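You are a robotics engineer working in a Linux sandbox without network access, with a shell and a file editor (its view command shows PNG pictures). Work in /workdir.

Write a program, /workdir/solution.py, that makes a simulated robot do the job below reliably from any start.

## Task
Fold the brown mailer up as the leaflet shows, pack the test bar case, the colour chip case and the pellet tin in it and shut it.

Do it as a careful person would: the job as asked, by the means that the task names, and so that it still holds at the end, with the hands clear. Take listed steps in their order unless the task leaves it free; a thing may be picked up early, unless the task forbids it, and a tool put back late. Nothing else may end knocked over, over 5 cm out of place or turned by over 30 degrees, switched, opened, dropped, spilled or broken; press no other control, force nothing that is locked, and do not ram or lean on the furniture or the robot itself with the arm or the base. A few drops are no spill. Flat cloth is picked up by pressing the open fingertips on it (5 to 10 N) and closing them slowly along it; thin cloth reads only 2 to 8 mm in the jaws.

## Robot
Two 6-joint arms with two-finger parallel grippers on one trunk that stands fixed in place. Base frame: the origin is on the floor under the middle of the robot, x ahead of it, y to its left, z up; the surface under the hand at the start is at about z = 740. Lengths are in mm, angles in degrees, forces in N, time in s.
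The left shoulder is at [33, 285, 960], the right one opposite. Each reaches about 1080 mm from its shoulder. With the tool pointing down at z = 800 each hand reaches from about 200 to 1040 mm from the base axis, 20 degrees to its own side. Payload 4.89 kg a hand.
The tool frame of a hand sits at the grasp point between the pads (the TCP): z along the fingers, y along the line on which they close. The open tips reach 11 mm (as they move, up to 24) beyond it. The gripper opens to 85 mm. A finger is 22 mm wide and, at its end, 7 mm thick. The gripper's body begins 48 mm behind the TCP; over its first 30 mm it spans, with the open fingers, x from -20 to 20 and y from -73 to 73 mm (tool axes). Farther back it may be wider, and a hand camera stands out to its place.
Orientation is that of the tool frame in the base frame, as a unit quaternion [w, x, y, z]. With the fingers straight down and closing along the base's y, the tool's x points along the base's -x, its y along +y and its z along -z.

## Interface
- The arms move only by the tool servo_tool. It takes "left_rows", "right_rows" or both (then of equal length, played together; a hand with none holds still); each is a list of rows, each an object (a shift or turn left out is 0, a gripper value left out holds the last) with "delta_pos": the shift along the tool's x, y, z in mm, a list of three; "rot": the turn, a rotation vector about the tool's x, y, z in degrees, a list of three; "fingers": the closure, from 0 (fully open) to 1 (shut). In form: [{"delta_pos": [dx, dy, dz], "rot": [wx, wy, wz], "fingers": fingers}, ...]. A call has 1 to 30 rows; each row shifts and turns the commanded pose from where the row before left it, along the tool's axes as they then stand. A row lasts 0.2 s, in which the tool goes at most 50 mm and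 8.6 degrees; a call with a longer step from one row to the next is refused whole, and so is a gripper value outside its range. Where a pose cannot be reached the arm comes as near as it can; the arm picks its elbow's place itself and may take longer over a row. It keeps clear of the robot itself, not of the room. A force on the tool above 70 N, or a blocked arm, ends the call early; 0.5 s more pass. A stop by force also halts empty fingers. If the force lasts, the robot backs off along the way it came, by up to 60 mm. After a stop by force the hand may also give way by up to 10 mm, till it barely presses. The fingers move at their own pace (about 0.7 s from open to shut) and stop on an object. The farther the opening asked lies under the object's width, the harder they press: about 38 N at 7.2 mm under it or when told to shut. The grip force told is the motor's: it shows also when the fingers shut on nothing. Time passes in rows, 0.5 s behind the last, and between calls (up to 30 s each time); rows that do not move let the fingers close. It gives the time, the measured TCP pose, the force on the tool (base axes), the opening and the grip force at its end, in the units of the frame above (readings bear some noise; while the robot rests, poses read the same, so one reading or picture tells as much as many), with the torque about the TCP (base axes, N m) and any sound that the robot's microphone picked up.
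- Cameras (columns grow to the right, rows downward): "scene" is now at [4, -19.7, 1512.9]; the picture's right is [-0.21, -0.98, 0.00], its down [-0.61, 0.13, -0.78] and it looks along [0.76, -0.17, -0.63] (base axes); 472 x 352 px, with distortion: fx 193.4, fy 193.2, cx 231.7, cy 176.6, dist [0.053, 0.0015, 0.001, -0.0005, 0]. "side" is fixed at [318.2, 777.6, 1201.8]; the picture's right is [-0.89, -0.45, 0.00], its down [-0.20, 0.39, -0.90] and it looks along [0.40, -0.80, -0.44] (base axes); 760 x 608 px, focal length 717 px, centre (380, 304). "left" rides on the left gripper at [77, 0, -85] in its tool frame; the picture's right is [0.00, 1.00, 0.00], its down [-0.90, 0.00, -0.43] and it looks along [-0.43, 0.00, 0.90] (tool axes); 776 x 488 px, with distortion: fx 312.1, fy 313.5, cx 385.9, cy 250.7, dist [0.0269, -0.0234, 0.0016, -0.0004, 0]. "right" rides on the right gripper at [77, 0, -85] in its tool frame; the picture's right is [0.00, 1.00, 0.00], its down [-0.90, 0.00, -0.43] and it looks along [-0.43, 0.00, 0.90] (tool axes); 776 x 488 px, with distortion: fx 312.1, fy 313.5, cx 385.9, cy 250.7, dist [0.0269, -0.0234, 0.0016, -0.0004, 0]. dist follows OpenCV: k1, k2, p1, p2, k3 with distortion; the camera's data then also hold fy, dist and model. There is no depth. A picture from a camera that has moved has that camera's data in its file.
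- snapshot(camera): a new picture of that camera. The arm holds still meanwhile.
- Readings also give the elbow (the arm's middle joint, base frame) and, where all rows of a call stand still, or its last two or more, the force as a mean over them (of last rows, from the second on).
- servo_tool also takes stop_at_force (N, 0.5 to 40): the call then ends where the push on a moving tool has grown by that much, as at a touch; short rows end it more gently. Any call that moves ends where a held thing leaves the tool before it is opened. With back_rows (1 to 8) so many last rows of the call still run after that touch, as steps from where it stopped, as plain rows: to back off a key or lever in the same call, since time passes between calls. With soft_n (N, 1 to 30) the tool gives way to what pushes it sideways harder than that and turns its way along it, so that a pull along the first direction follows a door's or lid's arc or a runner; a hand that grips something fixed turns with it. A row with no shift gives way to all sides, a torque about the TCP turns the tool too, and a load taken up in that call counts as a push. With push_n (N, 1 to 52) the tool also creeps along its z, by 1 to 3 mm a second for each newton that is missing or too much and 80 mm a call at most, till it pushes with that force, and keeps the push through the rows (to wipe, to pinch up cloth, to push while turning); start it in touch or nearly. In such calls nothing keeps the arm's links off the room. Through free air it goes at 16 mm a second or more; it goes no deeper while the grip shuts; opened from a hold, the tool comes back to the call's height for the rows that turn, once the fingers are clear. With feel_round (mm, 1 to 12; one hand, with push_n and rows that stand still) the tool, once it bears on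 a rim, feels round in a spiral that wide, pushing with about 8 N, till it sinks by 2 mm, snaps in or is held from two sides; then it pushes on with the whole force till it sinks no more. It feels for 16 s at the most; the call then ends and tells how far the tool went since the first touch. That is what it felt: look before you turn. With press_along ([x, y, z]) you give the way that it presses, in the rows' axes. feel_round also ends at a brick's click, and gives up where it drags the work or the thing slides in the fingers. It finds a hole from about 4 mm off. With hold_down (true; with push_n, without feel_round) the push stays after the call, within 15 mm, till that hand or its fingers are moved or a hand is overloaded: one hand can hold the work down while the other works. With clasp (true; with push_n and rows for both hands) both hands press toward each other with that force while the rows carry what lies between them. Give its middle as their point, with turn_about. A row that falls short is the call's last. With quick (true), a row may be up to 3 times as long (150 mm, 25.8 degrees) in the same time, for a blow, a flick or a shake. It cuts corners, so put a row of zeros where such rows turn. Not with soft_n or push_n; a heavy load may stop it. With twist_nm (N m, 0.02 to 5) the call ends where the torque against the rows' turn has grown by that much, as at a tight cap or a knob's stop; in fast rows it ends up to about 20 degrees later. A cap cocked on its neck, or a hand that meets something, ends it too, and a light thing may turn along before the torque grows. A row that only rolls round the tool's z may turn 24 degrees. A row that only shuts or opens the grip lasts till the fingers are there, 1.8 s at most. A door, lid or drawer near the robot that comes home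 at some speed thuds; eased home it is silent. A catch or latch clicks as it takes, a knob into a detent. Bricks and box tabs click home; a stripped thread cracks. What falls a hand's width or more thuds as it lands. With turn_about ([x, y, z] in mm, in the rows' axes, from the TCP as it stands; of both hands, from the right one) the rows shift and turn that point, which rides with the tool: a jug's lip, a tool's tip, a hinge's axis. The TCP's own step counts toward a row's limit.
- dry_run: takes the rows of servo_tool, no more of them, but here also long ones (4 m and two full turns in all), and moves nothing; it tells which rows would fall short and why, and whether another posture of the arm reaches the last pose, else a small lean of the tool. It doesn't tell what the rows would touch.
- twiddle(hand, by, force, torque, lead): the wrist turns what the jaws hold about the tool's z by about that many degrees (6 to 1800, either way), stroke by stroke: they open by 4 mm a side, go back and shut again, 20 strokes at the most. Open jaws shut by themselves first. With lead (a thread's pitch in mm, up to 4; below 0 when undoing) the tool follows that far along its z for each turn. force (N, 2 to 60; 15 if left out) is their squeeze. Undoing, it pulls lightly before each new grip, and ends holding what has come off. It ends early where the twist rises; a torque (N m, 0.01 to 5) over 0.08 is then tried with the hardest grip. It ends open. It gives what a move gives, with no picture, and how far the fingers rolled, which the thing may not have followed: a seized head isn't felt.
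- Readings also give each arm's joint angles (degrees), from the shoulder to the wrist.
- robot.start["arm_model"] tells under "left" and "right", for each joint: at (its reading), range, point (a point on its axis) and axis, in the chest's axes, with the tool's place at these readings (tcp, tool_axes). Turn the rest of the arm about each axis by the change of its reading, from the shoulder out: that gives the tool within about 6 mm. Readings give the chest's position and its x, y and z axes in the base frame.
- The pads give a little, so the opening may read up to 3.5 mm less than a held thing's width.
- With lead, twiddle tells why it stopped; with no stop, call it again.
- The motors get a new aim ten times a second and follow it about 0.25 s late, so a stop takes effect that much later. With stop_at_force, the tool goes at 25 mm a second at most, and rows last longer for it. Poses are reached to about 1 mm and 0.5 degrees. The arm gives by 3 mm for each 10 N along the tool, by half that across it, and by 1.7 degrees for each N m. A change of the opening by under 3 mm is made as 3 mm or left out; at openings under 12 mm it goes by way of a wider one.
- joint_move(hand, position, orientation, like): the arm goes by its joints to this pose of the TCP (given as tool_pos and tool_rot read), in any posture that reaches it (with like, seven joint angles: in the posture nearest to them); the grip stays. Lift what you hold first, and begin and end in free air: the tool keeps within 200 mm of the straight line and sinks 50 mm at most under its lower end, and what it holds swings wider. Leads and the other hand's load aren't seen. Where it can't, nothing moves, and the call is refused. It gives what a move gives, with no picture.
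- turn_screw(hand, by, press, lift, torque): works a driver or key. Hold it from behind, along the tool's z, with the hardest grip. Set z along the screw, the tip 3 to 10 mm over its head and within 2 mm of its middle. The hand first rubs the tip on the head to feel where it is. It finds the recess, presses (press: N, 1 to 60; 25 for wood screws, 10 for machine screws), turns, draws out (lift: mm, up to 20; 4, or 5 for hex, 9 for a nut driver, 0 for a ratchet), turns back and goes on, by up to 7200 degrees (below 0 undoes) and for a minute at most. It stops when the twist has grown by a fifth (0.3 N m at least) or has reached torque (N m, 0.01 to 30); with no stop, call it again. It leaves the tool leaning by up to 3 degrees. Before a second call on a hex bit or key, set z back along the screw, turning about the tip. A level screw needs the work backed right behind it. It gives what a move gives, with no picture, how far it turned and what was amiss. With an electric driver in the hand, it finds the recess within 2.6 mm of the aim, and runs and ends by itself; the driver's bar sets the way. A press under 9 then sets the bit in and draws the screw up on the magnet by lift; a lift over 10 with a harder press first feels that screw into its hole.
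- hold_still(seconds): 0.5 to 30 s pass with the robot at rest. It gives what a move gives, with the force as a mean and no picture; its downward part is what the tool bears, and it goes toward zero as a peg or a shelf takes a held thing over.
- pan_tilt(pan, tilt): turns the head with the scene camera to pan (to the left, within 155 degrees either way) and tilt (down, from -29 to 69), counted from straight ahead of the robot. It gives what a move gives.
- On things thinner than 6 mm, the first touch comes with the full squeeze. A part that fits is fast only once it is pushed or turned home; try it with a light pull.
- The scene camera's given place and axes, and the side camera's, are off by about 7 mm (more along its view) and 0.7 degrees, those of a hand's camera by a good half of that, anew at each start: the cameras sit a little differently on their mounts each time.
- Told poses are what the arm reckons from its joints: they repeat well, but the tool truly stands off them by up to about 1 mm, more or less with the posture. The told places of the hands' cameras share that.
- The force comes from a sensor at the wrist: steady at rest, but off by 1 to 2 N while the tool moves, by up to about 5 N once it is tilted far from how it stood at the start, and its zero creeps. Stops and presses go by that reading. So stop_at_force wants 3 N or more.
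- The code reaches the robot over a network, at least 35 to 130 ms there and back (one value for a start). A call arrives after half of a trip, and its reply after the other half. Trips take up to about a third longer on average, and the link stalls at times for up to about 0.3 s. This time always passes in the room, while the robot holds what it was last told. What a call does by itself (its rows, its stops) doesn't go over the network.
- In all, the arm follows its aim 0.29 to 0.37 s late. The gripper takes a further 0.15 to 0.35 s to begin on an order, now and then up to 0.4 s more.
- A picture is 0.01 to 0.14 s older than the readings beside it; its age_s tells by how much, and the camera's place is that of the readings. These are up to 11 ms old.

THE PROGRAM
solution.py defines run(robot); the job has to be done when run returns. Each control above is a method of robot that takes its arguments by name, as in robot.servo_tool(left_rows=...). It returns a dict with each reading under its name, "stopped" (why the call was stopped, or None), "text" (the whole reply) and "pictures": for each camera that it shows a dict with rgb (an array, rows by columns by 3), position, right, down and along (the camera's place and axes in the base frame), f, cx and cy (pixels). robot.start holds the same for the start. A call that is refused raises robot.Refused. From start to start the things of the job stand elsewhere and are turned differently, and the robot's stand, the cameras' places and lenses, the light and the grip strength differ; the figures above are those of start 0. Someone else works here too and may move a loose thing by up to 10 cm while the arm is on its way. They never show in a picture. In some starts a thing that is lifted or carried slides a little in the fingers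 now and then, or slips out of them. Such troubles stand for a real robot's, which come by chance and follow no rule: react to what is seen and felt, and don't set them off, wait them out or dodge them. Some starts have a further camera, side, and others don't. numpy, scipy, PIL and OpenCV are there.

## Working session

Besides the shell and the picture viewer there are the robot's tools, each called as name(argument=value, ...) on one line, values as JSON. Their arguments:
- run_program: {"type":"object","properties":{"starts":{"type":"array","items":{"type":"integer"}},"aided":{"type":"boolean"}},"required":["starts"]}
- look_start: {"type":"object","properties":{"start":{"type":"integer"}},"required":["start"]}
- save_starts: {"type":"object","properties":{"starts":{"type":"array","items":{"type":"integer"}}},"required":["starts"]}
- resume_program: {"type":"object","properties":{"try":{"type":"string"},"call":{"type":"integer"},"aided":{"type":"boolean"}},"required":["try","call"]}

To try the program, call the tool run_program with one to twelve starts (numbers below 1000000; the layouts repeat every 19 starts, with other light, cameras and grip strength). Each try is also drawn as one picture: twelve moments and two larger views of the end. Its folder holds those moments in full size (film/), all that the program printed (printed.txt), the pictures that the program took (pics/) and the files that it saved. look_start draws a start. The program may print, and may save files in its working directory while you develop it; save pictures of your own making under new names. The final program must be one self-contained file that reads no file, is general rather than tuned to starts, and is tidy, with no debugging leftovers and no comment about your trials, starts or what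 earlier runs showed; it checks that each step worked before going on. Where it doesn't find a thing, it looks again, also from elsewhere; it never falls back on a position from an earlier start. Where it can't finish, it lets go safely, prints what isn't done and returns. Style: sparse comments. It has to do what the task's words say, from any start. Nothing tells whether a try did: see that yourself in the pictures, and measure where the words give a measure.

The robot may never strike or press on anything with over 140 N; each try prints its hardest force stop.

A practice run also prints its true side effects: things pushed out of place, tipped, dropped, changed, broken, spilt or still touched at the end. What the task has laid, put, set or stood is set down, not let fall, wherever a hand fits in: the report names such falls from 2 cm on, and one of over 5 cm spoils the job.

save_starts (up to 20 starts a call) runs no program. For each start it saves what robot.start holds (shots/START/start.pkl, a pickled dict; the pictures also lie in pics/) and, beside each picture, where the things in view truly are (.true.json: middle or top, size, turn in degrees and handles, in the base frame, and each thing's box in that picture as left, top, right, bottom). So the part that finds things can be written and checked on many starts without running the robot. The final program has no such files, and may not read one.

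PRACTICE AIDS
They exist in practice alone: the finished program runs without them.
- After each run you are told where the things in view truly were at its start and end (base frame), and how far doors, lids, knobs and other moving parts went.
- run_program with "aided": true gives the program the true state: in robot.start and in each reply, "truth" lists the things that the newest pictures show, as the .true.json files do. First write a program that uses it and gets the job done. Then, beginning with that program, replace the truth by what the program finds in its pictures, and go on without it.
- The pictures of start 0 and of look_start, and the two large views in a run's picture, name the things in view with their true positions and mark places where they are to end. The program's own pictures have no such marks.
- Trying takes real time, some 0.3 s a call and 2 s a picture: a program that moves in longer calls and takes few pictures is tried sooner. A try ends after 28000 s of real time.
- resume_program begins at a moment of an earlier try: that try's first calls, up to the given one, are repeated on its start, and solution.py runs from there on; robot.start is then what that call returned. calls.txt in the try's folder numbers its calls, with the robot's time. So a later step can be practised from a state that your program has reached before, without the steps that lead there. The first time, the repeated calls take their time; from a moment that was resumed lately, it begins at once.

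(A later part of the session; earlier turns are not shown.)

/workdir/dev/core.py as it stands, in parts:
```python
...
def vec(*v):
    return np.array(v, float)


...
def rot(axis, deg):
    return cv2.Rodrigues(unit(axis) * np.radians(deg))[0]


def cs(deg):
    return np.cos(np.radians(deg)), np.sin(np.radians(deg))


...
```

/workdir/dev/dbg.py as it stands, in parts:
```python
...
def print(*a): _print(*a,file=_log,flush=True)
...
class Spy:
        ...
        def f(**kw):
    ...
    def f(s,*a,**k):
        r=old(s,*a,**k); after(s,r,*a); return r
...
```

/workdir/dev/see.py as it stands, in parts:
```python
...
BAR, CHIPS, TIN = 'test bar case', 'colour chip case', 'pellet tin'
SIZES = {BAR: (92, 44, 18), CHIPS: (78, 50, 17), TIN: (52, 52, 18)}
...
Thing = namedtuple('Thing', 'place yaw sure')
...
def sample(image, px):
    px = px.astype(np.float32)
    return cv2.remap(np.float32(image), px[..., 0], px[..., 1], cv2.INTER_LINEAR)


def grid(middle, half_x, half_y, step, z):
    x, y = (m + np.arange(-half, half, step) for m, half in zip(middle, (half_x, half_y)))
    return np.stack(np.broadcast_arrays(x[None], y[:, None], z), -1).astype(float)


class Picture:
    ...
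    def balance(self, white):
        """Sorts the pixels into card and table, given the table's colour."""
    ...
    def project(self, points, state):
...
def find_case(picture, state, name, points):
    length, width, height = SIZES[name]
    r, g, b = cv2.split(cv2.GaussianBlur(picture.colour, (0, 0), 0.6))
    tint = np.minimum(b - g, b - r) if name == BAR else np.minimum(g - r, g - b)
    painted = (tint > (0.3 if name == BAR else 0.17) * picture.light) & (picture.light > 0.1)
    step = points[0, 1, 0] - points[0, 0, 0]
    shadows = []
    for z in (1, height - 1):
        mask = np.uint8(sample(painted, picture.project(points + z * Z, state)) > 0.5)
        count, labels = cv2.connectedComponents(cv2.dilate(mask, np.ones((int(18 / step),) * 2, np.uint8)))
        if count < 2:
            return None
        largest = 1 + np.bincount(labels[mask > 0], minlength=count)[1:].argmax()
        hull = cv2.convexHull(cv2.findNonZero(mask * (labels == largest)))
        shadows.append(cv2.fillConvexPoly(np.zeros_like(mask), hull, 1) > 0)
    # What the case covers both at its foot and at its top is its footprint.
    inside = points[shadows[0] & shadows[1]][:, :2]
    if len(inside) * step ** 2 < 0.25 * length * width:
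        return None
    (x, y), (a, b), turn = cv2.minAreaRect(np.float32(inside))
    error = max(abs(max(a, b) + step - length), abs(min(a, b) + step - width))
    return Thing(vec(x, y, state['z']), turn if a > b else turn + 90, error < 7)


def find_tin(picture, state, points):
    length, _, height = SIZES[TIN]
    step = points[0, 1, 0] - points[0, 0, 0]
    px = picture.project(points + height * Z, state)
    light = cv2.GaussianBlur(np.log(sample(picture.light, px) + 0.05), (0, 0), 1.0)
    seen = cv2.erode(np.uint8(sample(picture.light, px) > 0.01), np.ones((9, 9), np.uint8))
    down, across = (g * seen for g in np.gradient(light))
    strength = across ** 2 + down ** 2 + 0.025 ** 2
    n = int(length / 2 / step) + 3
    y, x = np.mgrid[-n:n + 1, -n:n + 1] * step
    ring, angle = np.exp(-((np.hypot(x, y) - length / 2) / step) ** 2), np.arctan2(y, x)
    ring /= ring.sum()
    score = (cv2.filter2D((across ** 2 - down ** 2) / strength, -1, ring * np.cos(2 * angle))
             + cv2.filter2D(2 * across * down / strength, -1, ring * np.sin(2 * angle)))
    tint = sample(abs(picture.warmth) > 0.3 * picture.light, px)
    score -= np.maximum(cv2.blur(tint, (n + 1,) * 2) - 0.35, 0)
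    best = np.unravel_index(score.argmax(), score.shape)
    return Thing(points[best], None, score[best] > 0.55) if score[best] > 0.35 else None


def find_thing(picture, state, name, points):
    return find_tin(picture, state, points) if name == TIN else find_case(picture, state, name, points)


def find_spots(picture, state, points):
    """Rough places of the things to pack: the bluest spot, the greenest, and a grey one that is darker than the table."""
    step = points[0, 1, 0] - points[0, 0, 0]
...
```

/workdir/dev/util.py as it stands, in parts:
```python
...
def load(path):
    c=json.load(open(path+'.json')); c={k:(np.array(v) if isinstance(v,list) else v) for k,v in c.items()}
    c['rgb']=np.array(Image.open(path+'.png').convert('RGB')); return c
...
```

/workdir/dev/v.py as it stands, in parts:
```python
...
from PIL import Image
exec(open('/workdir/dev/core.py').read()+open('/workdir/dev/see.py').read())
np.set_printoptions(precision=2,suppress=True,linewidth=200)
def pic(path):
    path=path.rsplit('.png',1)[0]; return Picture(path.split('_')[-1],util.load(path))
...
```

```bash
cd /workdir && ls runs/034_start1/pics/*.png | wc -l; cat > tmp/tin1.py <<'E'
exec(open('/workdir/dev/v.py').read())
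out=[]
for run,ns in (('034_start1',['027_right','043_right','046_right','048_right']),('034_start16',None),('034_start6',None)):
    fs=sorted(glob.glob(f'/workdir/runs/{run}/pics/*.png'))
    print(run,[f.split('/')[-1][:-4] for f in fs][:40])
E
python3 tmp/tin1.py; ls runs/034_start1; ls runs/034_start1/pics | grep true | head -3; grep -v "^   c" runs/034_start16/log.txt | head -30;  grep -v "^   c" runs/034_start6/log.txt | head -40
```

```text
131
034_start1 ['000_left', '000_right', '000_scene', '000_side', '003_scene', '012_left', '013_right', '015_left', '016_right', '019_left', '020_right', '023_left', '024_right', '027_right', '030_right', '032_right', '034_scene', '036_right', '038_right', '041_right', '043_right', '046_right', '048_right', '050_right', '053_right', '055_right', '057_right', '060_left', '062_left', '064_left', '066_left', '069_left', '071_left', '074_right', '076_right', '078_right', '081_right', '083_right', '085_right', '088_left']
034_start16 ['000_left', '000_right', '000_scene', '000_side', '003_scene', '012_left', '013_right', '015_left', '016_right', '019_left', '020_right', '023_left', '024_right', '027_right', '030_right', '032_right', '035_scene', '037_right', '039_right', '042_right', '044_right', '047_right', '049_right', '051_right', '054_right', '056_left', '059_left', '061_left', '063_left', '065_left', '068_left', '070_right', '072_right', '075_right', '077_right', '079_left', '082_left', '084_left', '089_left', '090_right']
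034_start6 ['000_left', '000_right', '000_scene', '000_side', '003_scene', '012_left', '013_right', '015_left', '016_right', '019_left', '020_right', '023_left', '024_right', '027_left', '030_left', '042_left', '045_left', '047_left', '060_left', '063_right', '065_right', '078_right', '080_left', '081_right', '091_left', '092_right', '102_left', '103_right']
calls.txt
film
film.png
log.txt
looks.pkl
pics
printed.txt
saved.pkl
solution.py
STEP find the mailer call 0 t=0
  cal #16 q=1.00 at=[746.7 -75.5 -79.9] err=[ 0.7 -0.5  0.1] 
  z 739.6685182075233 [ 1.1 -0.3  7.2  0.5  0.1 -0.3] [ 0.8  6.1 -4.5  0.3  0.3  0.2]
  spots edge 566 {'test': array([-10.2,  -2.1]), 'colo': array([-5.2, -1.1]), 'pell': array([-2.2,  3.9])}
STEP make room beside the pellet tin call 19 t=37
  see 22 pell (array([380.3,   0.8]), np.False_) (array([-2.2,  1.5]), False, 749.0, 0)
  see 24 pell (array([380.3,   0.8]), np.False_) (array([-2.2,  1.5]), False, 749.0, 0)
  see 26 pell (array([380.3,   0.8]), np.False_) (array([-2.2,  1.5]), False, 749.0, 0)
  spots edge 566 {'test': array([-10.2,  -2.1]), 'colo': array([-5.2, -1.1]), 'pell': array([-2.2,  3.9])}
  see 30 pell (array([381.1,   0.8]), np.False_) (array([-2.2,  0.7]), False, 749.0, 0)
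  see 32 pell (array([380.3,   0.8]), np.False_) (array([-2.2,  1.5]), False, 749.0, 0)
  see 34 pell (array([380.3,   1.6]), np.False_) (array([-1.4,  1.5]), False, 749.0, 0)
  see 36 pell None None
  see 38 pell (array([382.7,   4.4]), np.True_) (array([ 1.4, -1. ]), False, 749.0, 0)
  see 40 pell (array([380.3,   1.2]), np.False_) (array([-1.8,  1.4]), False, 749.0, 0)
  see 42 pell (array([380.3,   1.2]), np.False_) (array([-1.8,  1.4]), False, 749.0, 0)
  see 44 pell None None
  see 46 pell (array([-326.1,  130. ]), np.False_) (array([127. , 707.8]), False, 749.0, 0)
  see 48 pell (array([-326.1,  129.2]), np.False_) (array([126.2, 707.8]), False, 749.0, 0)
  see 50 pell (array([-326.1,  129.2]), np.False_) (array([126.2, 707.8]), False, 749.0, 0)
  see 52 pell (array([-326.9,  128.8]), np.False_) (array([125.8, 708.6]), False, 749.0, 0)
  see 54 pell (array([-326.1,  128.8]), np.False_) (array([125.8, 707.8]), False, 749.0, 0)
  see 56 pell (array([-326.1,  128.8]), np.False_) (array([125.8, 707.8]), False, 749.0, 0)
  see 58 pell (array([379.9,   4.4]), np.True_) (array([1.4, 1.8]), False, 749.0, 0)
  see 60 pell (array([382.3,   1.2]), np.False_) (array([-1.8, -0.6]), False, 749.0, 0)
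  see 62 pell (array([381.5,   0.4]), np.False_) (array([-2.6,  0.2]), False, 749.0, 0)
  see 64 pell None None
  see 66 pell None None
  see 68 pell (array([-732.9,  274.4]), np.False_) (array([ 271.4, 1114.6]), False, 749.0, 0)
  see 70 pell None None
STEP find the mailer call 0 t=0
  cal #16 q=1.00 at=[ 703.1   81.3 -105.1] err=[-0.9  0.3 -0.1] 
  z 739.0431715513893 [-0.1 -1.3 -5.9 -0.2  0.1  0.2] [-1.7  0.4 -4.5 -0.2  0.3  0.2]
  spots edge 513 {'test': array([-12.2,  -2.8]), 'colo': array([-3.2,  5.2]), 'pell': array([-7.2, -1.8])}
STEP make room beside the colour chip case call 19 t=37
  see 22 colo (array([-315.6,  180.7]), np.True_) (array([0.7, 0.6]), -0.4, 748.0, 0)
  see 24 colo (array([-314.7,  180.9]), np.True_) (array([ 0.9, -0.2]), -0.1, 748.0, 0)
  see 34 colo (array([-411.9,  133. ]), np.True_) (array([-0. ,  0.9]), 0.3, 748.0, 0)
STEP make room beside the test bar case call 34 t=61
  see 36 test (array([-307.9,   36.7]), np.True_) (array([-0.3,  0.9]), 0.0, 749.0, 0)
  see 38 test (array([-309.1,   37.1]), np.True_) (array([0.1, 2.1]), 0.0, 749.0, 0)
  see 48 test (array([-389.3,   -7.2]), np.True_) (array([-0.2,  0.3]), 0.5, 749.0, 0)
STEP make room beside the pellet tin call 48 t=84
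  see 50 pell (array([225.4, 217.6]), np.True_) (array([1.6, 0.6]), False, 749.0, 0)
  see 52 pell (array([225.4, 217.6]), np.True_) (array([1.6, 0.6]), False, 749.0, 0)
  see 62 pell (array([370.8, 150.8]), np.True_) (array([-0.2,  0.2]), False, 749.0, 0)
STEP lay the mailer straight call 62 t=106
  look #65 q=0.98 at=[ 703.3   81.3 -105.2] err=[-0.7  0.3 -0.2] 
  look #74 q=0.98 at=[667.2  27.4 -93.4] err=[-0.8  0.4  0.6] 
  look #83 q=0.97 at=[665.    9.1 -91.3] err=[-1.   0.1 -0.3] 
STEP raise the front wall call 83 t=136
END t=136 real=138
```

View /workdir/runs/034_start1/pics/027_right.png

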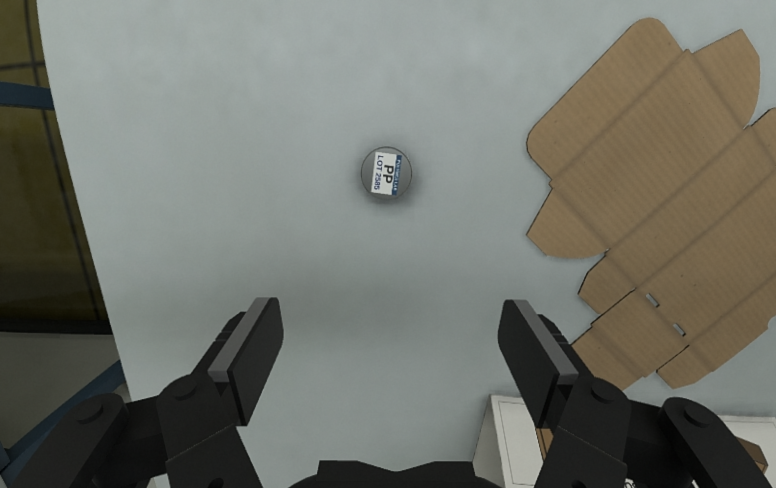

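```bash
cd /workdir && cat > tmp/tin1.py <<'E'
exec(open('/workdir/dev/v.py').read())
def state_of(run):
    S=pickle.load(open(f'/workdir/runs/{run}/saved.pkl','rb')); k=list(S)[1]
    n,d,st,wh,aim,o,ax=pickle.loads(S[k]); return st,wh,d
tiles=[]
for run,names in (('034_start1',['027_right','043_right','046_right','048_right']),('034_start16',['027_right','039_right','042_right','047_right']),('034_start6',['063_right','065_right','078_right'])):
    st,wh,d=state_of(run); row=[]
    for n in names:
        p=pic(f'/workdir/runs/{run}/pics/{n}'); p.balance(wh[p.camera])
        c=d['places'][TIN].copy()
        if n=='078_right': c=c+np.array([-60,-145,0])
        t=find_tin(p,st,grid(c,100,100,0.8,st['z']))
        c=t.place if t else c
        g=grid(c,50,50,0.3125,st['z']+18); im=np.uint8(sample(p.rgb,p.project(g,st)))
        for a in range(0,360,20): cv2.circle(im,(int(160+26/0.3125*np.cos(a/57.3)),int(160+26/0.3125*np.sin(a/57.3))),1,(255,0,0),-1)
        row.append(im)
    row+= [np.zeros_like(im)]*(4-len(row)); tiles.append(np.hstack(row))
Image.fromarray(np.vstack(tiles)).save('/workdir/tmp/t.png')
E
python3 tmp/tin1.py
```

```text
(no output)
```

View /workdir/tmp/t.png

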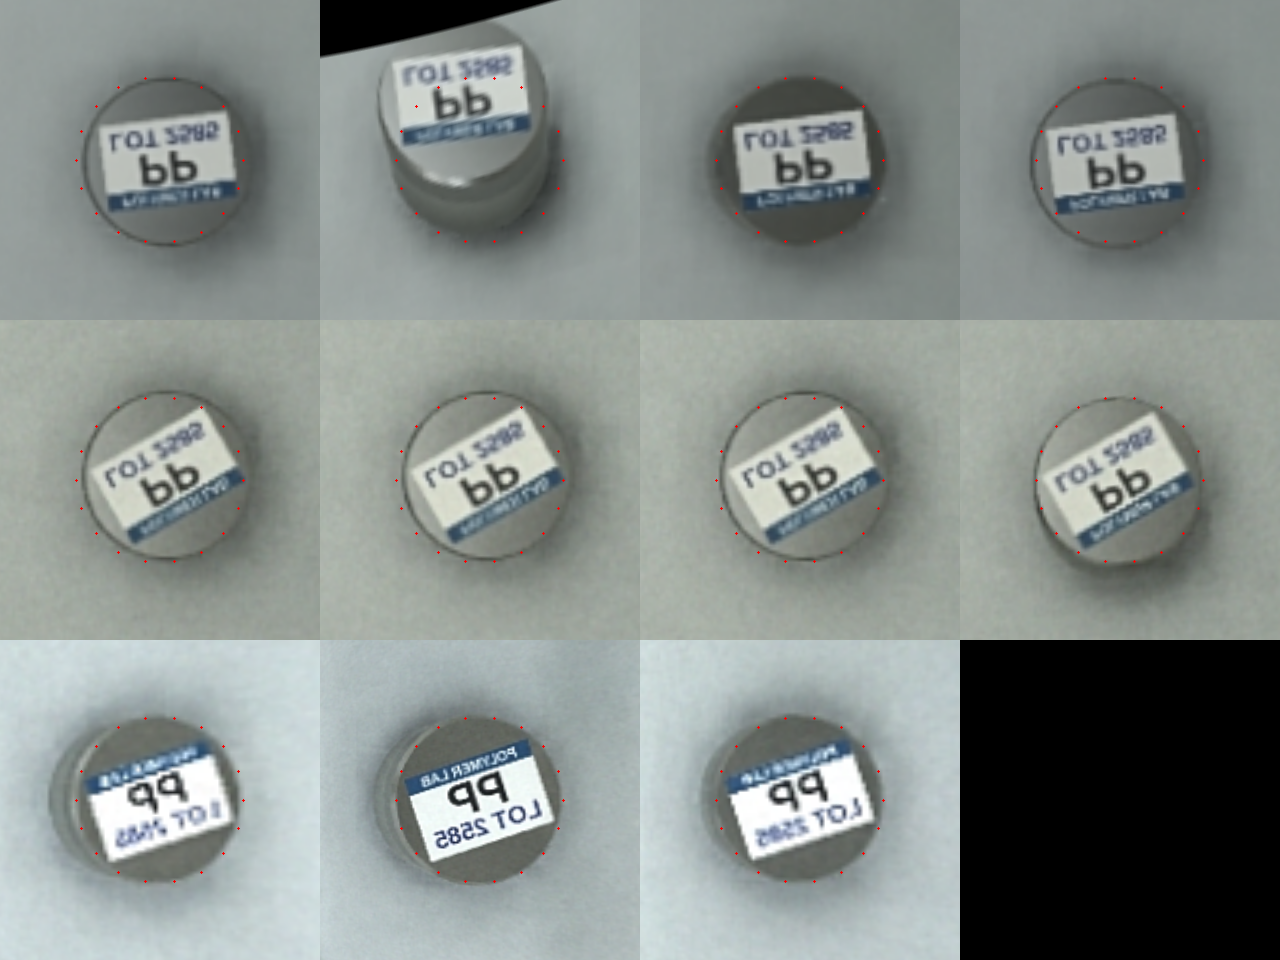

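```bash
cd /workdir && python3 - <<'E'
import re
s=open('dev/see.py').read()
a=s.index('def find_tin('); b=s.index('def find_thing(')
new='''def find_tin(picture, state, points):
    """The bare lid mirrors the room, so the tin is known by its white label with a coloured band."""
    step = points[0, 1, 0] - points[0, 0, 0]
    colour = cv2.GaussianBlur(sample(picture.colour, picture.project(points + SIZES[TIN][2] * Z, state)), (0, 0), 1 / step)
    light = colour.mean(2) + 0.05
    layers = np.log(light), np.ptp(colour, axis=2) / light
    y, x = np.mgrid[-int(24 / step):int(24 / step) + 1, -int(24 / step):int(24 / step) + 1] * step
    disc = np.hypot(x, y) < 24
    mean = lambda image, weights: cv2.filter2D(image, -1, weights * disc / disc.sum())
    spread = np.sqrt(sum(mean(layer ** 2, 1) - mean(layer, 1) ** 2 for layer in layers) + 0.1 ** 2)

    def match(turn):
        c, s = cs(turn)
        along, across = abs(x * c + y * s), y * c - x * s
        label = (along < 20) & (abs(across) < 13.7)
        band = label & (across > 8.7)
        text = (along < np.where(across > -2, 9, 16)) & (across > -10.5) & (across < 7)
        wanted = [w - w[disc].mean() for w in (0.6 * label - 0.8 * band - 0.35 * text, 0.6 * band)]
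        return sum(map(mean, layers, wanted)) / spread / np.sqrt(sum(w[disc].var() for w in wanted))
    score = np.max([match(turn) for turn in range(0, 360, 10)], 0)
    best = np.unravel_index(score.argmax(), score.shape)
    global SC; SC=score[best]
    return Thing(points[best], None, score[best] > 0.55) if score[best] > 0.35 else None


'''
open('dev/see.py','w').write(s[:a]+new+s[b:])
E
cat > tmp/tin2.py <<'E'
exec(open('/workdir/dev/v.py').read())
import re
def state_of(run):
    S=pickle.load(open(f'/workdir/runs/{run}/saved.pkl','rb')); k=list(S)[1]
    n,d,st,wh,aim,o,ax=pickle.loads(S[k]); return st,wh,d
for run in ('034_start1','034_start16','034_start6'):
    st,wh,d=state_of(run); c=d['places'][TIN]; print(run,c)
    for f in sorted(glob.glob(f'/workdir/runs/{run}/pics/*t.png'))[2:36]:
        p=pic(f); p.balance(wh[p.camera])
        o=p.position+p.axes@vec(0,-.2,1)*(758-p.position[2])/(p.axes@vec(0,-.2,1))[2]; o[2]=st['z']
        t0=time.time(); t=find_tin(p,st,grid(o,180,180,1.0,st['z']))
        inview=abs(c-o)[:2].max()<160
        print(f[-13:-4],'IN ' if inview else '   ',f'{SC:.2f}',t and (t.place-c)[:2],f'{time.time()-t0:.2f}')
E
python3 tmp/tin2.py
```

```text
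034_start1 [ 682.03 -352.7   739.74]
/012_left     0.46 [-85.72 492.37] 0.56
013_right     0.45 [-93.56 477.27] 0.54
/015_left     0.46 [-69.76 475.5 ] 0.52
016_right     0.44 [188.41 225.02] 0.51
/019_left     0.47 [209.47 543.2 ] 0.56
020_right     0.46 [-96.89 186.16] 0.51
/023_left     0.46 [-69.04 474.55] 0.51
024_right     0.45 [244.61 418.19] 0.52
027_right IN  0.68 [ 0.86 -1.94] 0.51
030_right IN  0.68 [ 0.76 -1.91] 0.53
032_right IN  0.68 [ 0.61 -1.89] 0.52
036_right IN  0.68 [ 0.84 -1.95] 0.52
038_right IN  0.68 [ 1.05 -1.66] 0.50
041_right IN  0.68 [ 1.15 -1.56] 0.52
043_right     0.47 [244.73 486.95] 0.52
046_right IN  0.69 [ 1.37 -2.2 ] 0.52
048_right IN  0.68 [ 0.52 -2.06] 0.53
050_right IN  0.68 [ 0.94 -1.91] 0.53
053_right IN  0.52 [308.24 156.95] 0.53
055_right IN  0.68 [ 0.64 -2.37] 0.52
057_right IN  0.68 [ 0.8  -2.23] 0.52
/060_left     0.61 [-46.97 688.38] 0.52
/062_left     0.59 [-46.99 688.22] 0.54
/064_left     0.55 [ 97.35 655.04] 0.54
/066_left     0.55 [102.62 661.82] 0.53
/069_left     0.55 [ 97.63 655.06] 0.57
/071_left     0.55 [ 97.66 655.16] 0.55
074_right     0.54 [-188.46 -314.97] 0.57
076_right IN  0.68 [ 1.22 -2.3 ] 0.55
078_right IN  0.68 [ 1.25 -2.49] 0.75
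081_right     0.55 [  30.7  -328.48] 0.74
083_right IN  0.69 [ 0.97 -2.15] 0.75
085_right IN  0.69 [ 0.78 -2.02] 0.77
/088_left     0.54 [-189.15 1022.1 ] 0.77
034_start16 [ 700.82 -445.13  739.67]
/012_left     0.55 [-106.49  468.67] 0.76
013_right     0.54 [-106.76  436.84] 0.77
/015_left     0.54 [-106.7   471.52] 0.77
016_right     0.54 [-107.22  253.64] 0.77
/019_left     0.56 [-107.9   567.72] 0.81
020_right     0.54 [-107.42  194.83] 0.75
/023_left     0.54 [-106.26  459.58] 0.66
024_right     0.54 [-106.54  432.26] 0.56
027_right IN  0.68 [ 2.38 -3.94] 0.55
030_right IN  0.67 [ 2.41 -4.17] 0.53
032_right IN  0.67 [ 2.41 -4.18] 0.54
037_right IN  0.67 [ 2.47 -4.35] 0.60
039_right IN  0.68 [ 2.39 -3.92] 0.75
042_right IN  0.68 [ 1.55 -3.79] 0.57
044_right     0.50 [259.66 507.15] 0.57
047_right IN  0.66 [ 2.32 -5.38] 0.57
049_right IN  0.66 [ 2.7  -4.25] 0.68
051_right IN  0.67 [ 2.27 -4.48] 0.56
054_right     0.47 [ 47.46 113.6 ] 0.55
/056_left     0.64 [127.17 709.12] 0.57
/059_left     0.63 [127.65 708.64] 0.58
/061_left     0.64 [126.81 708.78] 0.59
/063_left     0.64 [126.21 708.88] 0.57
/065_left     0.64 [126.68 709.16] 0.60
/068_left     0.64 [126.8  709.42] 0.57
070_right IN  0.67 [ 1.78 -2.92] 0.55
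072_right IN  0.67 [ 2.02 -4.37] 0.53
075_right IN  0.68 [ 2.09 -3.7 ] 0.53
077_right     0.47 [  48.14 -101.65] 0.54
/079_left     0.55 [-106.7   784.35] 0.54
/082_left     0.56 [  61.92 1077.38] 0.53
/084_left     0.52 [  98.17 1087.96] 0.53
/089_left     0.55 [-106.61  463.1 ] 0.74
090_right     0.55 [-106.89  430.23] 0.61
034_start6 [ 908.84 -158.8   739.04]
/012_left     0.47 [-301.69  367.06] 0.55
013_right     0.48 [-315.33   83.7 ] 0.61
/015_left     0.48 [-300.75  368.93] 0.63
016_right     0.47 [-301.32  345.45] 0.56
/019_left     0.47 [-301.36  364.26] 0.53
020_right     0.47 [-300.68  352.5 ] 0.55
/023_left     0.48 [-301.52  367.49] 0.58
024_right     0.48 [-313.49   78.29] 0.54
/027_left     0.63 [-164.64  533.98] 0.53
/030_left     0.59 [-21.73 547.41] 0.55
/042_left     0.61 [-164.43  533.65] 0.56
/045_left     0.63 [-164.56  533.71] 0.55
/047_left     0.64 [-163.78  535.42] 0.56
/060_left     0.62 [-208.19  615.86] 0.51
063_right IN  0.69 [7.78 2.12] 0.54
065_right IN  0.72 [8.34 2.72] 0.54
078_right IN  0.69 [ -57.36 -143.55] 0.53
/080_left     0.48 [-301.56  366.37] 0.52
081_right     0.47 [-314.47   71.99] 0.52
/091_left     0.47 [-363.55  234.05] 0.53
092_right     0.47 [-367.08  141.89] 0.53
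/102_left     0.50 [-366.49  223.14] 0.53
103_right     0.48 [-364.95  236.37] 0.57
```

```bash
cd /workdir && cat > tmp/tin3.py <<'E'
exec(open('/workdir/dev/v.py').read())
def state_of(run):
    S=pickle.load(open(f'/workdir/runs/{run}/saved.pkl','rb')); k=list(S)[1]
    n,d,st,wh,aim,o,ax=pickle.loads(S[k]); return st,wh,d
rows=[]
for run,names in (('034_start1',['027_right','046_right','060_left','064_left']),('034_start16',['027_right','056_left','012_left','082_left']),('034_start6',['063_right','065_right','027_left','030_left'])):
    st,wh,d=state_of(run); row=[]
    for n in names:
        p=pic(f'/workdir/runs/{run}/pics/{n}'); p.balance(wh[p.camera])
        o=p.position+p.axes@vec(0,-.2,1)*(758-p.position[2])/(p.axes@vec(0,-.2,1))[2]; o[2]=st['z']
        t=find_tin(p,st,grid(o,180,180,1.0,st['z']))
        g=grid(t.place,50,50,0.625,st['z']+18); c=sample(p.colour,p.project(g,st)); l=c.mean(2)+.05; tint=np.ptp(c,axis=2)/l
        row.append(np.vstack([np.uint8(np.clip(c*170,0,255)),np.uint8(np.clip(np.dstack([tint]*3)*255,0,255))]))
    rows.append(np.hstack(row))
Image.fromarray(np.vstack([np.hstack(rows[:2]),np.hstack([rows[2],rows[2]*0])])).save('/workdir/tmp/t.png')
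E
python3 tmp/tin3.py
```

```text
(no output)
```

View /workdir/tmp/t.png

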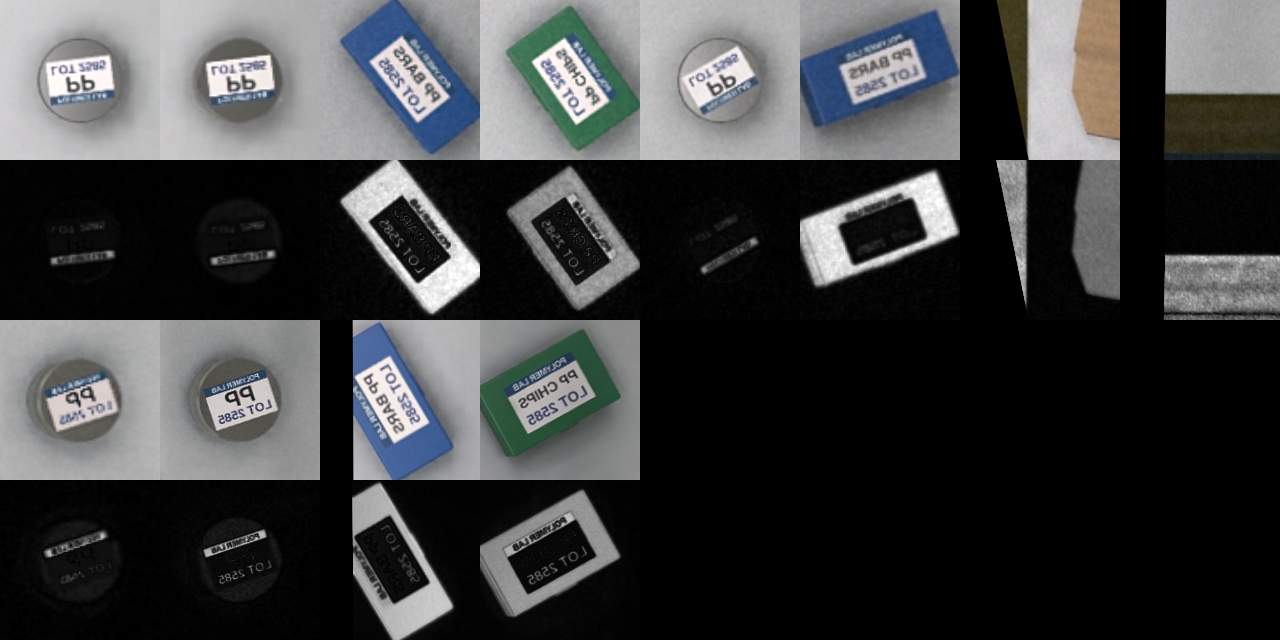

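```bash
cd /workdir && python3 - <<'E'
s=open('dev/see.py').read()
a=s.index('    spread = np.sqrt(sum(mean(layer ** 2'); b=s.index('def find_thing(')
new='''    spreads = [np.sqrt(mean(layer ** 2, 1) - mean(layer, 1) ** 2 + 0.05 ** 2) for layer in layers]

    def match(turn):
        c, s = cs(turn)
        along, across = abs(x * c + y * s), y * c - x * s
        label = (along < 20) & (abs(across) < 13.7)
        band = label & (across > 8.7)
        text = (along < np.where(across > -2, 9, 16)) & (across > -10.5) & (across < 7)
        wanted = [(w - w[disc].mean()) / w[disc].std() for w in (label - 1.3 * band - 0.6 * text, 1.0 * band)]
        return np.prod([np.maximum(mean(layer, w) / spread, 0) for layer, w, spread in zip(layers, wanted, spreads)], 0)
    score = np.max([match(turn) for turn in range(0, 360, 10)], 0)
    best = np.unravel_index(score.argmax(), score.shape)
    global SC; SC=score[best]
    return Thing(points[best], None, score[best] > 0.4) if score[best] > 0.3 else None


'''
open('dev/see.py','w').write(s[:a]+new+s[b:])
E
python3 tmp/tin2.py | awk '{ if ($2=="IN") print; else if ($2+0>0.24) print; else if ($1 ~ /^034/) print }'
```

```text
034_start1 [ 682.03 -352.7   739.74]
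/019_left     0.25 None 0.54
020_right     0.25 None 0.53
027_right IN  0.50 [ 0.86 -1.94] 0.54
030_right IN  0.50 [ 0.76 -1.91] 0.58
032_right IN  0.50 [ 0.61 -1.89] 0.54
036_right IN  0.51 [ 0.84 -1.95] 0.53
038_right IN  0.50 [ 0.05 -1.66] 0.57
041_right IN  0.49 [ 0.15 -1.56] 0.54
046_right IN  0.51 [ 1.37 -2.2 ] 0.57
048_right IN  0.51 [ 0.52 -2.06] 0.53
050_right IN  0.50 [ 0.94 -1.91] 0.54
053_right IN  0.24 None 0.59
055_right IN  0.51 [ 0.64 -2.37] 0.53
057_right IN  0.50 [ 0.8  -2.23] 0.54
/060_left     0.41 [-46.97 688.38] 0.64
/062_left     0.39 [-46.99 688.22] 0.73
/064_left     0.32 [ 97.35 656.04] 0.57
/066_left     0.32 [ 97.62 656.82] 0.71
/069_left     0.32 [ 97.63 656.06] 0.73
/071_left     0.32 [ 97.66 656.16] 0.59
074_right     0.32 [ -84.46 -328.97] 0.53
076_right IN  0.50 [ 1.22 -2.3 ] 0.53
078_right IN  0.49 [ 1.25 -2.49] 0.54
081_right     0.33 [  28.7  -329.48] 0.53
083_right IN  0.51 [ 0.97 -2.15] 0.54
085_right IN  0.52 [ 0.78 -2.02] 0.90
/088_left     0.28 None 0.90
034_start16 [ 700.82 -445.13  739.67]
/012_left     0.32 [-107.49  468.67] 0.54
013_right     0.29 None 0.52
/015_left     0.27 None 0.54
016_right     0.28 None 0.54
/019_left     0.29 None 0.54
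020_right     0.28 None 0.54
/023_left     0.31 [-107.26  462.58] 0.53
024_right     0.28 None 0.52
027_right IN  0.52 [ 2.38 -3.94] 0.52
030_right IN  0.51 [ 2.41 -4.17] 0.53
032_right IN  0.51 [ 2.41 -4.18] 0.51
037_right IN  0.51 [ 2.47 -4.35] 0.51
039_right IN  0.52 [ 2.39 -3.92] 0.52
042_right IN  0.52 [ 2.55 -3.79] 0.52
047_right IN  0.49 [ 2.32 -4.38] 0.54
049_right IN  0.50 [ 2.7  -4.25] 0.55
051_right IN  0.51 [ 2.27 -4.48] 0.53
/056_left     0.45 [128.17 709.12] 0.54
/059_left     0.45 [127.65 708.64] 0.54
/061_left     0.45 [127.81 708.78] 0.54
/063_left     0.46 [127.21 708.88] 0.54
/065_left     0.45 [126.68 709.16] 0.55
/068_left     0.46 [126.8  709.42] 0.53
070_right IN  0.50 [ 1.78 -2.92] 0.54
072_right IN  0.50 [ 2.02 -4.37] 0.52
075_right IN  0.52 [ 2.09 -3.7 ] 0.52
/079_left     0.34 [ 181.3  1080.35] 0.71
/082_left     0.33 [  61.92 1078.38] 0.54
/084_left     0.29 None 0.59
/089_left     0.31 [-107.61  464.1 ] 0.56
090_right     0.30 None 0.52
034_start6 [ 908.84 -158.8   739.04]
/012_left     0.25 None 0.54
013_right     0.25 None 0.55
/015_left     0.25 None 0.54
020_right     0.25 None 0.56
/023_left     0.25 None 0.56
024_right     0.25 None 0.58
/027_left     0.44 [-164.64  532.98] 0.55
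/030_left     0.38 [-27.73 551.41] 0.56
/042_left     0.42 [-164.43  532.65] 0.59
/045_left     0.44 [-164.56  533.71] 0.56
/047_left     0.45 [-163.78  535.42] 0.56
/060_left     0.43 [-208.19  614.86] 0.57
063_right IN  0.54 [8.78 2.12] 0.57
065_right IN  0.57 [8.34 2.72] 0.56
078_right IN  0.53 [ -57.36 -143.55] 0.57
/080_left     0.25 None 0.57
/091_left     0.25 None 0.56
/102_left     0.25 None 0.53
103_right     0.25 None 0.53
```

```bash
cd /workdir && cat > tmp/tin4.py <<'E'
exec(open('/workdir/dev/v.py').read())
def state_of(run):
    S=pickle.load(open(f'/workdir/runs/{run}/saved.pkl','rb')); k=list(S)[1]
    n,d,st,wh,aim,o,ax=pickle.loads(S[k]); return st,wh,d
for run,n in (('034_start1','027_right'),('034_start1','046_right'),('034_start16','027_right'),('034_start6','065_right')):
    st,wh,d=state_of(run); p=pic(f'/workdir/runs/{run}/pics/{n}'); p.balance(wh[p.camera])
    t=find_tin(p,st,grid(d['places'][TIN],50,50,0.4,st['z']))
    def patch(turn):
        g=grid((0,0),26,26,.5,0)@rot(Z,turn).T+t.place+18*Z; c=sample(p.colour,p.project(g,st)); l=c.mean(2)+.05; return np.log(l),np.ptp(c,axis=2)/l
    turn=max(range(360),key=lambda a:patch(a)[1][71:79,14:90].mean())
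    l,ti=patch(turn); print(run,n,'meantint',ti[np.hypot(*np.mgrid[-26:26:.5,-26:26:.5])<24].mean())
    print(' across',np.arange(-18,18)); print(' l',np.round(l[16:88:2,36:68].mean(1)*10).astype(int)); print(' t',np.round(ti[16:88:2,20:84].mean(1)*10).astype(int))
    print(' along l',np.round(l[48:66,2:102:2].mean(0)*10).astype(int))
E
python3 tmp/tin4.py
```

```text
034_start1 027_right meantint 0.06469198
 across [-18 -17 -16 -15 -14 -13 -12 -11 -10  -9  -8  -7  -6  -5  -4  -3  -2  -1   0   1   2   3   4   5   6   7   8   9  10  11  12  13  14  15  16  17]
 l [-2 -2 -2 -2  0  3  4  4  2  2  2  2  0  3  4  3  2  2  1 -4 -3  0  0 -2 -4  1  1 -3 -2  0 -1 -3 -2 -2 -2 -2]
 t [0 0 0 0 0 0 0 0 1 1 1 1 1 0 0 0 0 0 0 0 0 0 0 0 0 0 1 3 3 2 3 2 1 0 0 0]
 along l [-2  0  1  0  0  2  4  4  4  4  4  4  4  4  4  4  4 -2 -7 -2  1  1  0 -1  1  3  1 -6 -4  0  1  1 -1 -1  3  4  4  4  4  4  4  4  4  4  4  3  0 -3 -3 -3]
034_start1 046_right meantint 0.08425786
 across [-18 -17 -16 -15 -14 -13 -12 -11 -10  -9  -8  -7  -6  -5  -4  -3  -2  -1   0   1   2   3   4   5   6   7   8   9  10  11  12  13  14  15  16  17]
 l [-5 -5 -6 -6 -3  3  4  4  1  1  1  1  1  2  4  3  2  1 -1 -4 -4 -1 -1 -3 -3  2  0 -4 -2 -1 -1 -5 -5 -5 -5 -5]
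 t [1 1 1 1 1 0 0 0 1 1 1 1 1 0 0 0 0 0 0 0 0 0 0 0 0 0 1 3 3 2 3 3 1 0 1 1]
 along l [-5 -5 -5 -5 -5  0  4  4  4  4  4  4  4  4  4  4  3 -3 -7 -2  1  0 -1 -2  0  2  0 -6 -4 -1  0  0 -2 -1  2  3  4  4  4  4  4  4  4  4  4  3 -2 -6 -6 -6]
034_start16 027_right meantint 0.061385375
 across [-18 -17 -16 -15 -14 -13 -12 -11 -10  -9  -8  -7  -6  -5  -4  -3  -2  -1   0   1   2   3   4   5   6   7   8   9  10  11  12  13  14  15  16  17]
 l [ 0  0  0  0  0  2  4  3  2  1  2  1  0  2  4  3  2  1  1 -3 -4 -1  0 -2 -5  1  2 -3 -2 -1 -1 -3 -3 -1 -2 -2]
 t [0 0 0 0 0 0 0 0 1 1 1 1 1 0 0 0 0 0 0 0 0 0 0 0 0 0 1 2 3 2 2 2 1 0 0 0]
 along l [-1  1  1  1  1  2  4  4  4  4  4  4  4  4  4  4  2 -4 -6 -1  1  1  0 -2  1  3 -1 -7 -3  0  1  0 -2 -1  2  4  4  4  4  4  4  4  4  4  4  3 -1 -3 -3 -3]
034_start6 065_right meantint 0.11214963
 across [-18 -17 -16 -15 -14 -13 -12 -11 -10  -9  -8  -7  -6  -5  -4  -3  -2  -1   0   1   2   3   4   5   6   7   8   9  10  11  12  13  14  15  16  17]
 l [ -6  -6  -6  -6  -7   2   2   2  -2   0  -1  -1  -2   1   2   1  -1  -1  -1 -10  -8  -4  -4  -5 -13  -1   1  -9  -3  -3  -2  -8  -6  -6  -6  -6]
 t [1 1 1 1 1 0 0 0 2 1 1 1 2 1 0 0 0 0 0 0 0 0 0 0 0 0 1 6 3 3 3 5 1 1 1 1]
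 along l [ -5  -6  -6  -6  -6  -1   2   2   2   2   2   2   2   2   2   2   2  -9 -14  -4  -2  -3  -4  -7  -3   2  -1 -15  -8  -2  -3  -3  -6  -7   0   2   2   2   2   2   2   2   2   2   2   2  -5  -7  -7
  -7]
```

```bash
cd /workdir && python3 - <<'E'
s=open('dev/see.py').read()
s=s.replace("(label - 1.3 * band - 0.6 * text, 1.0 * band)","(1.0 * label - band - 0.6 * text, 1.0 * band)")
s=s.replace("    score = np.max([match(turn) for turn in range(0, 360, 10)], 0)\n","    score = np.max([match(turn) for turn in range(0, 360, 10)], 0) - 3 * np.maximum(mean(layers[1], 1) - 0.15, 0)\n")
s=s.replace("score[best] > 0.4) if score[best] > 0.3 else None","True) if score[best] > 0.33 else None")
open('dev/see.py','w').write(s)
E
python3 tmp/tin2.py | awk '{ if ($2=="IN") printf "%s ", $3; else if ($2+0>0.2) print "\n" $0; else if ($1 ~ /^034/) print "\n" $0}'
```

```text
034_start1 [ 682.03 -352.7   739.74]

/019_left     0.22 None 0.53

020_right     0.21 None 0.53
0.50 0.50 0.50 0.51 0.50 0.50 0.53 0.51 0.50 0.18 0.51 0.50 
/060_left     0.24 None 0.53

/062_left     0.38 [-186.99  780.22] 0.53

/064_left     0.24 None 0.52

/066_left     0.21 None 0.54

/069_left     0.23 None 0.54

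/071_left     0.23 None 0.55

074_right     0.25 None 0.53
0.50 0.50 
081_right     0.24 None 0.50
0.51 0.52 
/088_left     0.24 None 0.53

034_start16 [ 700.82 -445.13  739.67]

/012_left     0.26 None 0.53

013_right     0.27 None 0.52

/015_left     0.22 None 0.53

016_right     0.23 None 0.51

/019_left     0.23 None 0.52

020_right     0.24 None 0.52

/023_left     0.25 None 0.52

024_right     0.27 None 0.52
0.50 0.49 0.49 0.50 0.50 0.50 
044_right     0.22 None 0.55
0.48 0.48 0.50 
/056_left     0.37 [128.17 709.12] 0.52

/059_left     0.39 [127.65 708.64] 0.52

/061_left     0.39 [127.81 708.78] 0.51

/063_left     0.36 [127.21 708.88] 0.51

/065_left     0.38 [126.68 709.16] 0.50

/068_left     0.40 [126.8  709.42] 0.50
0.48 0.49 0.50 
/079_left     0.28 None 0.50

/082_left     0.27 None 0.49

/084_left     0.24 None 0.50

/089_left     0.25 None 0.49

090_right     0.25 None 0.50

034_start6 [ 908.84 -158.8   739.04]

/012_left     0.21 None 0.49

013_right     0.21 None 0.49

/015_left     0.22 None 0.51

016_right     0.21 None 0.48

/019_left     0.21 None 0.49

020_right     0.21 None 0.50

/023_left     0.22 None 0.50

024_right     0.21 None 0.50

/027_left     0.38 [-164.64  533.98] 0.50

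/030_left     0.31 None 0.49

/042_left     0.36 [-164.43  533.65] 0.50

/045_left     0.37 [-164.56  533.71] 0.50

/047_left     0.37 [-164.78  534.42] 0.52

/060_left     0.37 [-362.19  441.86] 0.51
0.56 0.59 0.56 
/080_left     0.21 None 0.54

081_right     0.21 None 0.53

/091_left     0.22 None 0.53

092_right     0.21 None 0.55

/102_left     0.22 None 0.52
```

```bash
cd /workdir && python3 - <<'E'
s=open('dev/see.py').read()
s=s.replace("""        return np.prod([np.maximum(mean(layer, w) / spread, 0) for layer, w, spread in zip(layers, wanted, spreads)], 0)
""","""        likeness = np.prod([np.maximum(mean(layer, w) / spread, 0) for layer, w, spread in zip(layers, wanted, spreads)], 0)
        return likeness - 2 * np.maximum(mean(layers[1], ~label / np.mean(~label[disc])) - 0.15, 0)
""")
s=s.replace(" - 3 * np.maximum(mean(layers[1], 1) - 0.15, 0)\n","\n")
open('dev/see.py','w').write(s)
E
python3 tmp/tin2.py | awk '{ if ($2=="IN") printf "%s ", $3; else if ($2+0>0.2) print "\n" $0; else if ($1 ~ /^034/) print "\n" $0}' | grep .
```

```text
034_start1 [ 682.03 -352.7   739.74]
0.50 0.50 0.50 0.51 0.50 0.50 0.53 0.51 0.50 0.18 0.51 0.50 
/060_left     0.30 None 0.79
/062_left     0.38 [-186.99  780.22] 0.81
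/064_left     0.23 None 0.95
/066_left     0.21 None 0.80
/069_left     0.22 None 0.81
/071_left     0.22 None 0.78
0.50 0.50 
081_right     0.21 None 0.79
0.51 0.52 
/088_left     0.23 None 0.81
034_start16 [ 700.82 -445.13  739.67]
/012_left     0.24 None 0.79
013_right     0.27 None 0.77
/023_left     0.21 None 0.79
024_right     0.27 None 0.81
0.50 0.49 0.49 0.50 0.50 0.50 0.48 0.48 0.50 
/056_left     0.39 [128.17 709.12] 0.76
/059_left     0.39 [127.65 708.64] 0.76
/061_left     0.39 [127.81 708.78] 0.79
/063_left     0.40 [127.21 708.88] 0.76
/065_left     0.40 [126.68 709.16] 0.77
/068_left     0.40 [126.8  709.42] 0.76
0.48 0.49 0.50 
/079_left     0.28 None 0.78
/089_left     0.21 None 0.80
090_right     0.22 None 0.78
034_start6 [ 908.84 -158.8   739.04]
/027_left     0.38 [-164.64  533.98] 0.79
/030_left     0.30 None 0.74
/042_left     0.36 [-164.43  533.65] 0.80
/045_left     0.37 [-164.56  533.71] 1.02
/047_left     0.39 [-163.78  535.42] 0.73
/060_left     0.37 [-211.19  609.86] 0.79
0.56 0.59 0.56 
```

```bash
cd /workdir && sed -i "s/'060_left','064_left'/'060_left','062_left'/; s/'012_left','082_left'/'013_right','079_left'/; s/'027_left','030_left'/'027_left','060_left'/" tmp/tin3.py && sed -i 's/if score\[best\] > 0.33/if score[best] > 0.2/' dev/see.py && python3 tmp/tin3.py; sed -n '/^def find_tin/,/^def find_thing/p' dev/see.py
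```

```text
def find_tin(picture, state, points):
    """The bare lid mirrors the room, so the tin is known by its white label with a coloured band."""
    step = points[0, 1, 0] - points[0, 0, 0]
    colour = cv2.GaussianBlur(sample(picture.colour, picture.project(points + SIZES[TIN][2] * Z, state)), (0, 0), 1 / step)
    light = colour.mean(2) + 0.05
    layers = np.log(light), np.ptp(colour, axis=2) / light
    y, x = np.mgrid[-int(24 / step):int(24 / step) + 1, -int(24 / step):int(24 / step) + 1] * step
    disc = np.hypot(x, y) < 24
    mean = lambda image, weights: cv2.filter2D(image, -1, weights * disc / disc.sum())
    spreads = [np.sqrt(mean(layer ** 2, 1) - mean(layer, 1) ** 2 + 0.05 ** 2) for layer in layers]

    def match(turn):
        c, s = cs(turn)
        along, across = abs(x * c + y * s), y * c - x * s
        label = (along < 20) & (abs(across) < 13.7)
        band = label & (across > 8.7)
        text = (along < np.where(across > -2, 9, 16)) & (across > -10.5) & (across < 7)
        wanted = [(w - w[disc].mean()) / w[disc].std() for w in (1.0 * label - band - 0.6 * text, 1.0 * band)]
        likeness = np.prod([np.maximum(mean(layer, w) / spread, 0) for layer, w, spread in zip(layers, wanted, spreads)], 0)
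        return likeness - 2 * np.maximum(mean(layers[1], ~label / np.mean(~label[disc])) - 0.15, 0)
    score = np.max([match(turn) for turn in range(0, 360, 10)], 0)
    best = np.unravel_index(score.argmax(), score.shape)
    global SC; SC=score[best]
    return Thing(points[best], None, True) if score[best] > 0.2 else None


def find_thing(picture, state, name, points):
```

View /workdir/tmp/t.png

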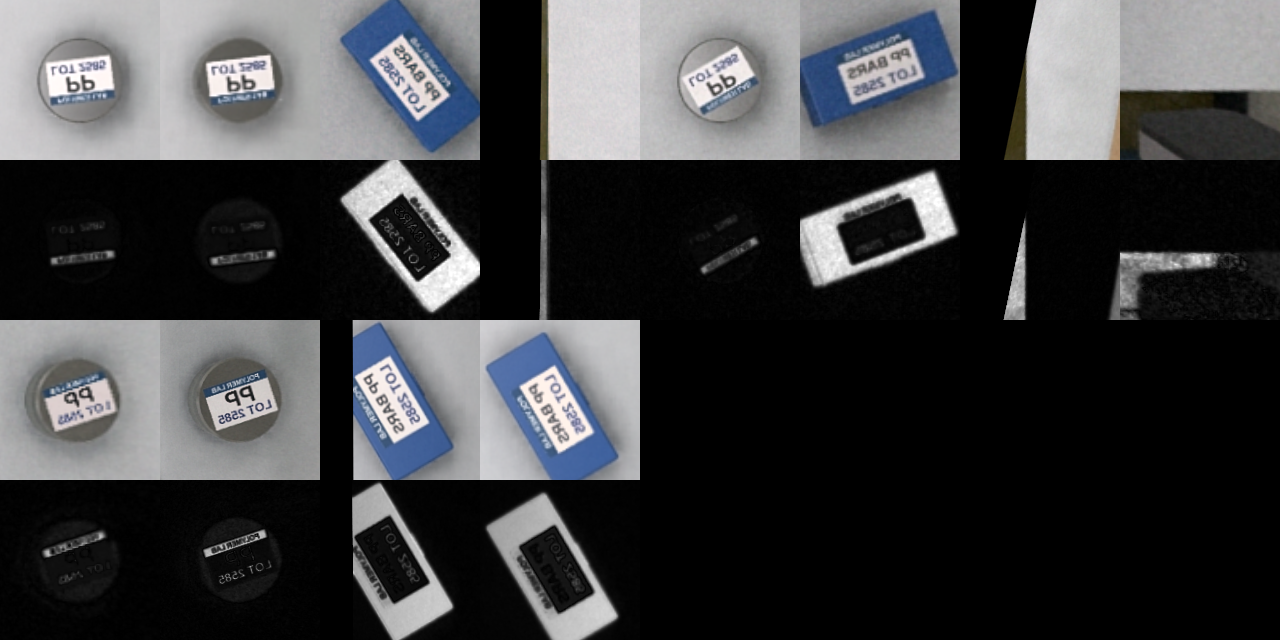

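```bash
cd /workdir && python3 - <<'E'
s=open('dev/see.py').read()
a=s.index('def find_tin('); b=s.index('def find_thing(')
new='''def find_tin(picture, state, points):
    """The bare lid mirrors the room, so the tin is known by its white label with a coloured band."""
    step = points[0, 1, 0] - points[0, 0, 0]
    px = picture.project(points + SIZES[TIN][2] * Z, state)
    colour = cv2.GaussianBlur(sample(picture.colour, px), (0, 0), 1 / step)
    light = colour.mean(2) + 0.05
    layers = np.log(light), np.ptp(colour, axis=2) / light
    n = int(24 / step)
    y, x = np.mgrid[-n:n + 1, -n:n + 1] * step
    disc = np.hypot(x, y) < 24
    mean = lambda image, weights: cv2.filter2D(image, -1, weights * disc / disc.sum())
    spreads = [np.sqrt(mean(layer ** 2, 1) - mean(layer, 1) ** 2 + 0.05 ** 2) for layer in layers]

    def match(turn):
        c, s = cs(turn)
        along, across = abs(x * c + y * s), y * c - x * s
        label = (along < 20) & (abs(across) < 13.7)
        band = label & (across > 8.7)
        text = (along < np.where(across > -2, 9, 16)) & (across > -10.5) & (across < 7)
        wanted = [(w - w[disc].mean()) / w[disc].std() for w in (1.0 * label - band - 0.6 * text, 1.0 * band)]
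        return np.prod([np.maximum(mean(layer, w) / spread, 0) for layer, w, spread in zip(layers, wanted, spreads)], 0)
    score = np.max([match(turn) for turn in range(0, 360, 10)], 0) - 3 * np.maximum(mean(layers[1], 1) - 0.15, 0)
    score *= mean(sample(picture.free, px), 1) > 0.99
    for name in (BAR, CHIPS):
        case = find_case(picture, state, name, points)
        if case:
            score *= np.linalg.norm(points - case.place, axis=-1) > 30
    best = np.unravel_index(score.argmax(), score.shape)
    global SC; SC=score[best]
    return Thing(points[best], None, True) if score[best] > 0.35 else None


'''
s=s[:a]+new+s[b:]
s=s.replace("if len(inside) * step ** 2 < 0.25 * length * width:","if len(inside) * step ** 2 < 0.4 * length * width:")
open('dev/see.py','w').write(s)
E
python3 tmp/tin2.py | awk '{ if ($2=="IN") printf "%s ", $3; else if ($2+0>0.2) print "\n" $0; else if ($1 ~ /^034/) print "\n" $0}' | grep .
```

```text
034_start1 [ 682.03 -352.7   739.74]
/019_left     0.22 None 0.62
020_right     0.21 None 0.57
0.50 0.50 0.50 0.51 0.50 0.50 0.53 0.51 0.50 0.18 0.51 0.50 
/060_left     0.22 None 0.59
074_right     0.25 None 0.61
0.50 0.50 
081_right     0.24 None 0.73
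0.51 0.52 
/088_left     0.23 None 0.59
034_start16 [ 700.82 -445.13  739.67]
/012_left     0.26 None 0.60
013_right     0.23 None 0.63
/015_left     0.22 None 0.77
016_right     0.23 None 0.83
/019_left     0.23 None 0.81
020_right     0.24 None 0.82
/023_left     0.25 None 0.69
024_right     0.24 None 0.78
0.50 0.49 0.49 0.50 0.50 0.50 
044_right     0.21 None 0.60
0.48 0.48 0.50 0.48 0.49 0.50 
/079_left     0.26 None 0.56
/082_left     0.26 None 0.56
/084_left     0.24 None 0.56
/089_left     0.25 None 0.55
090_right     0.25 None 0.62
034_start6 [ 908.84 -158.8   739.04]
/012_left     0.21 None 0.54
013_right     0.21 None 0.59
/015_left     0.22 None 0.55
016_right     0.21 None 0.60
/019_left     0.21 None 0.54
020_right     0.21 None 0.56
/023_left     0.22 None 0.56
024_right     0.21 None 0.54
/045_left     0.21 None 0.58
/047_left     0.25 None 0.64
0.56 0.59 0.56 
/080_left     0.21 None 0.61
081_right     0.21 None 0.56
/091_left     0.22 None 0.59
092_right     0.21 None 0.58
/102_left     0.22 None 0.61
```

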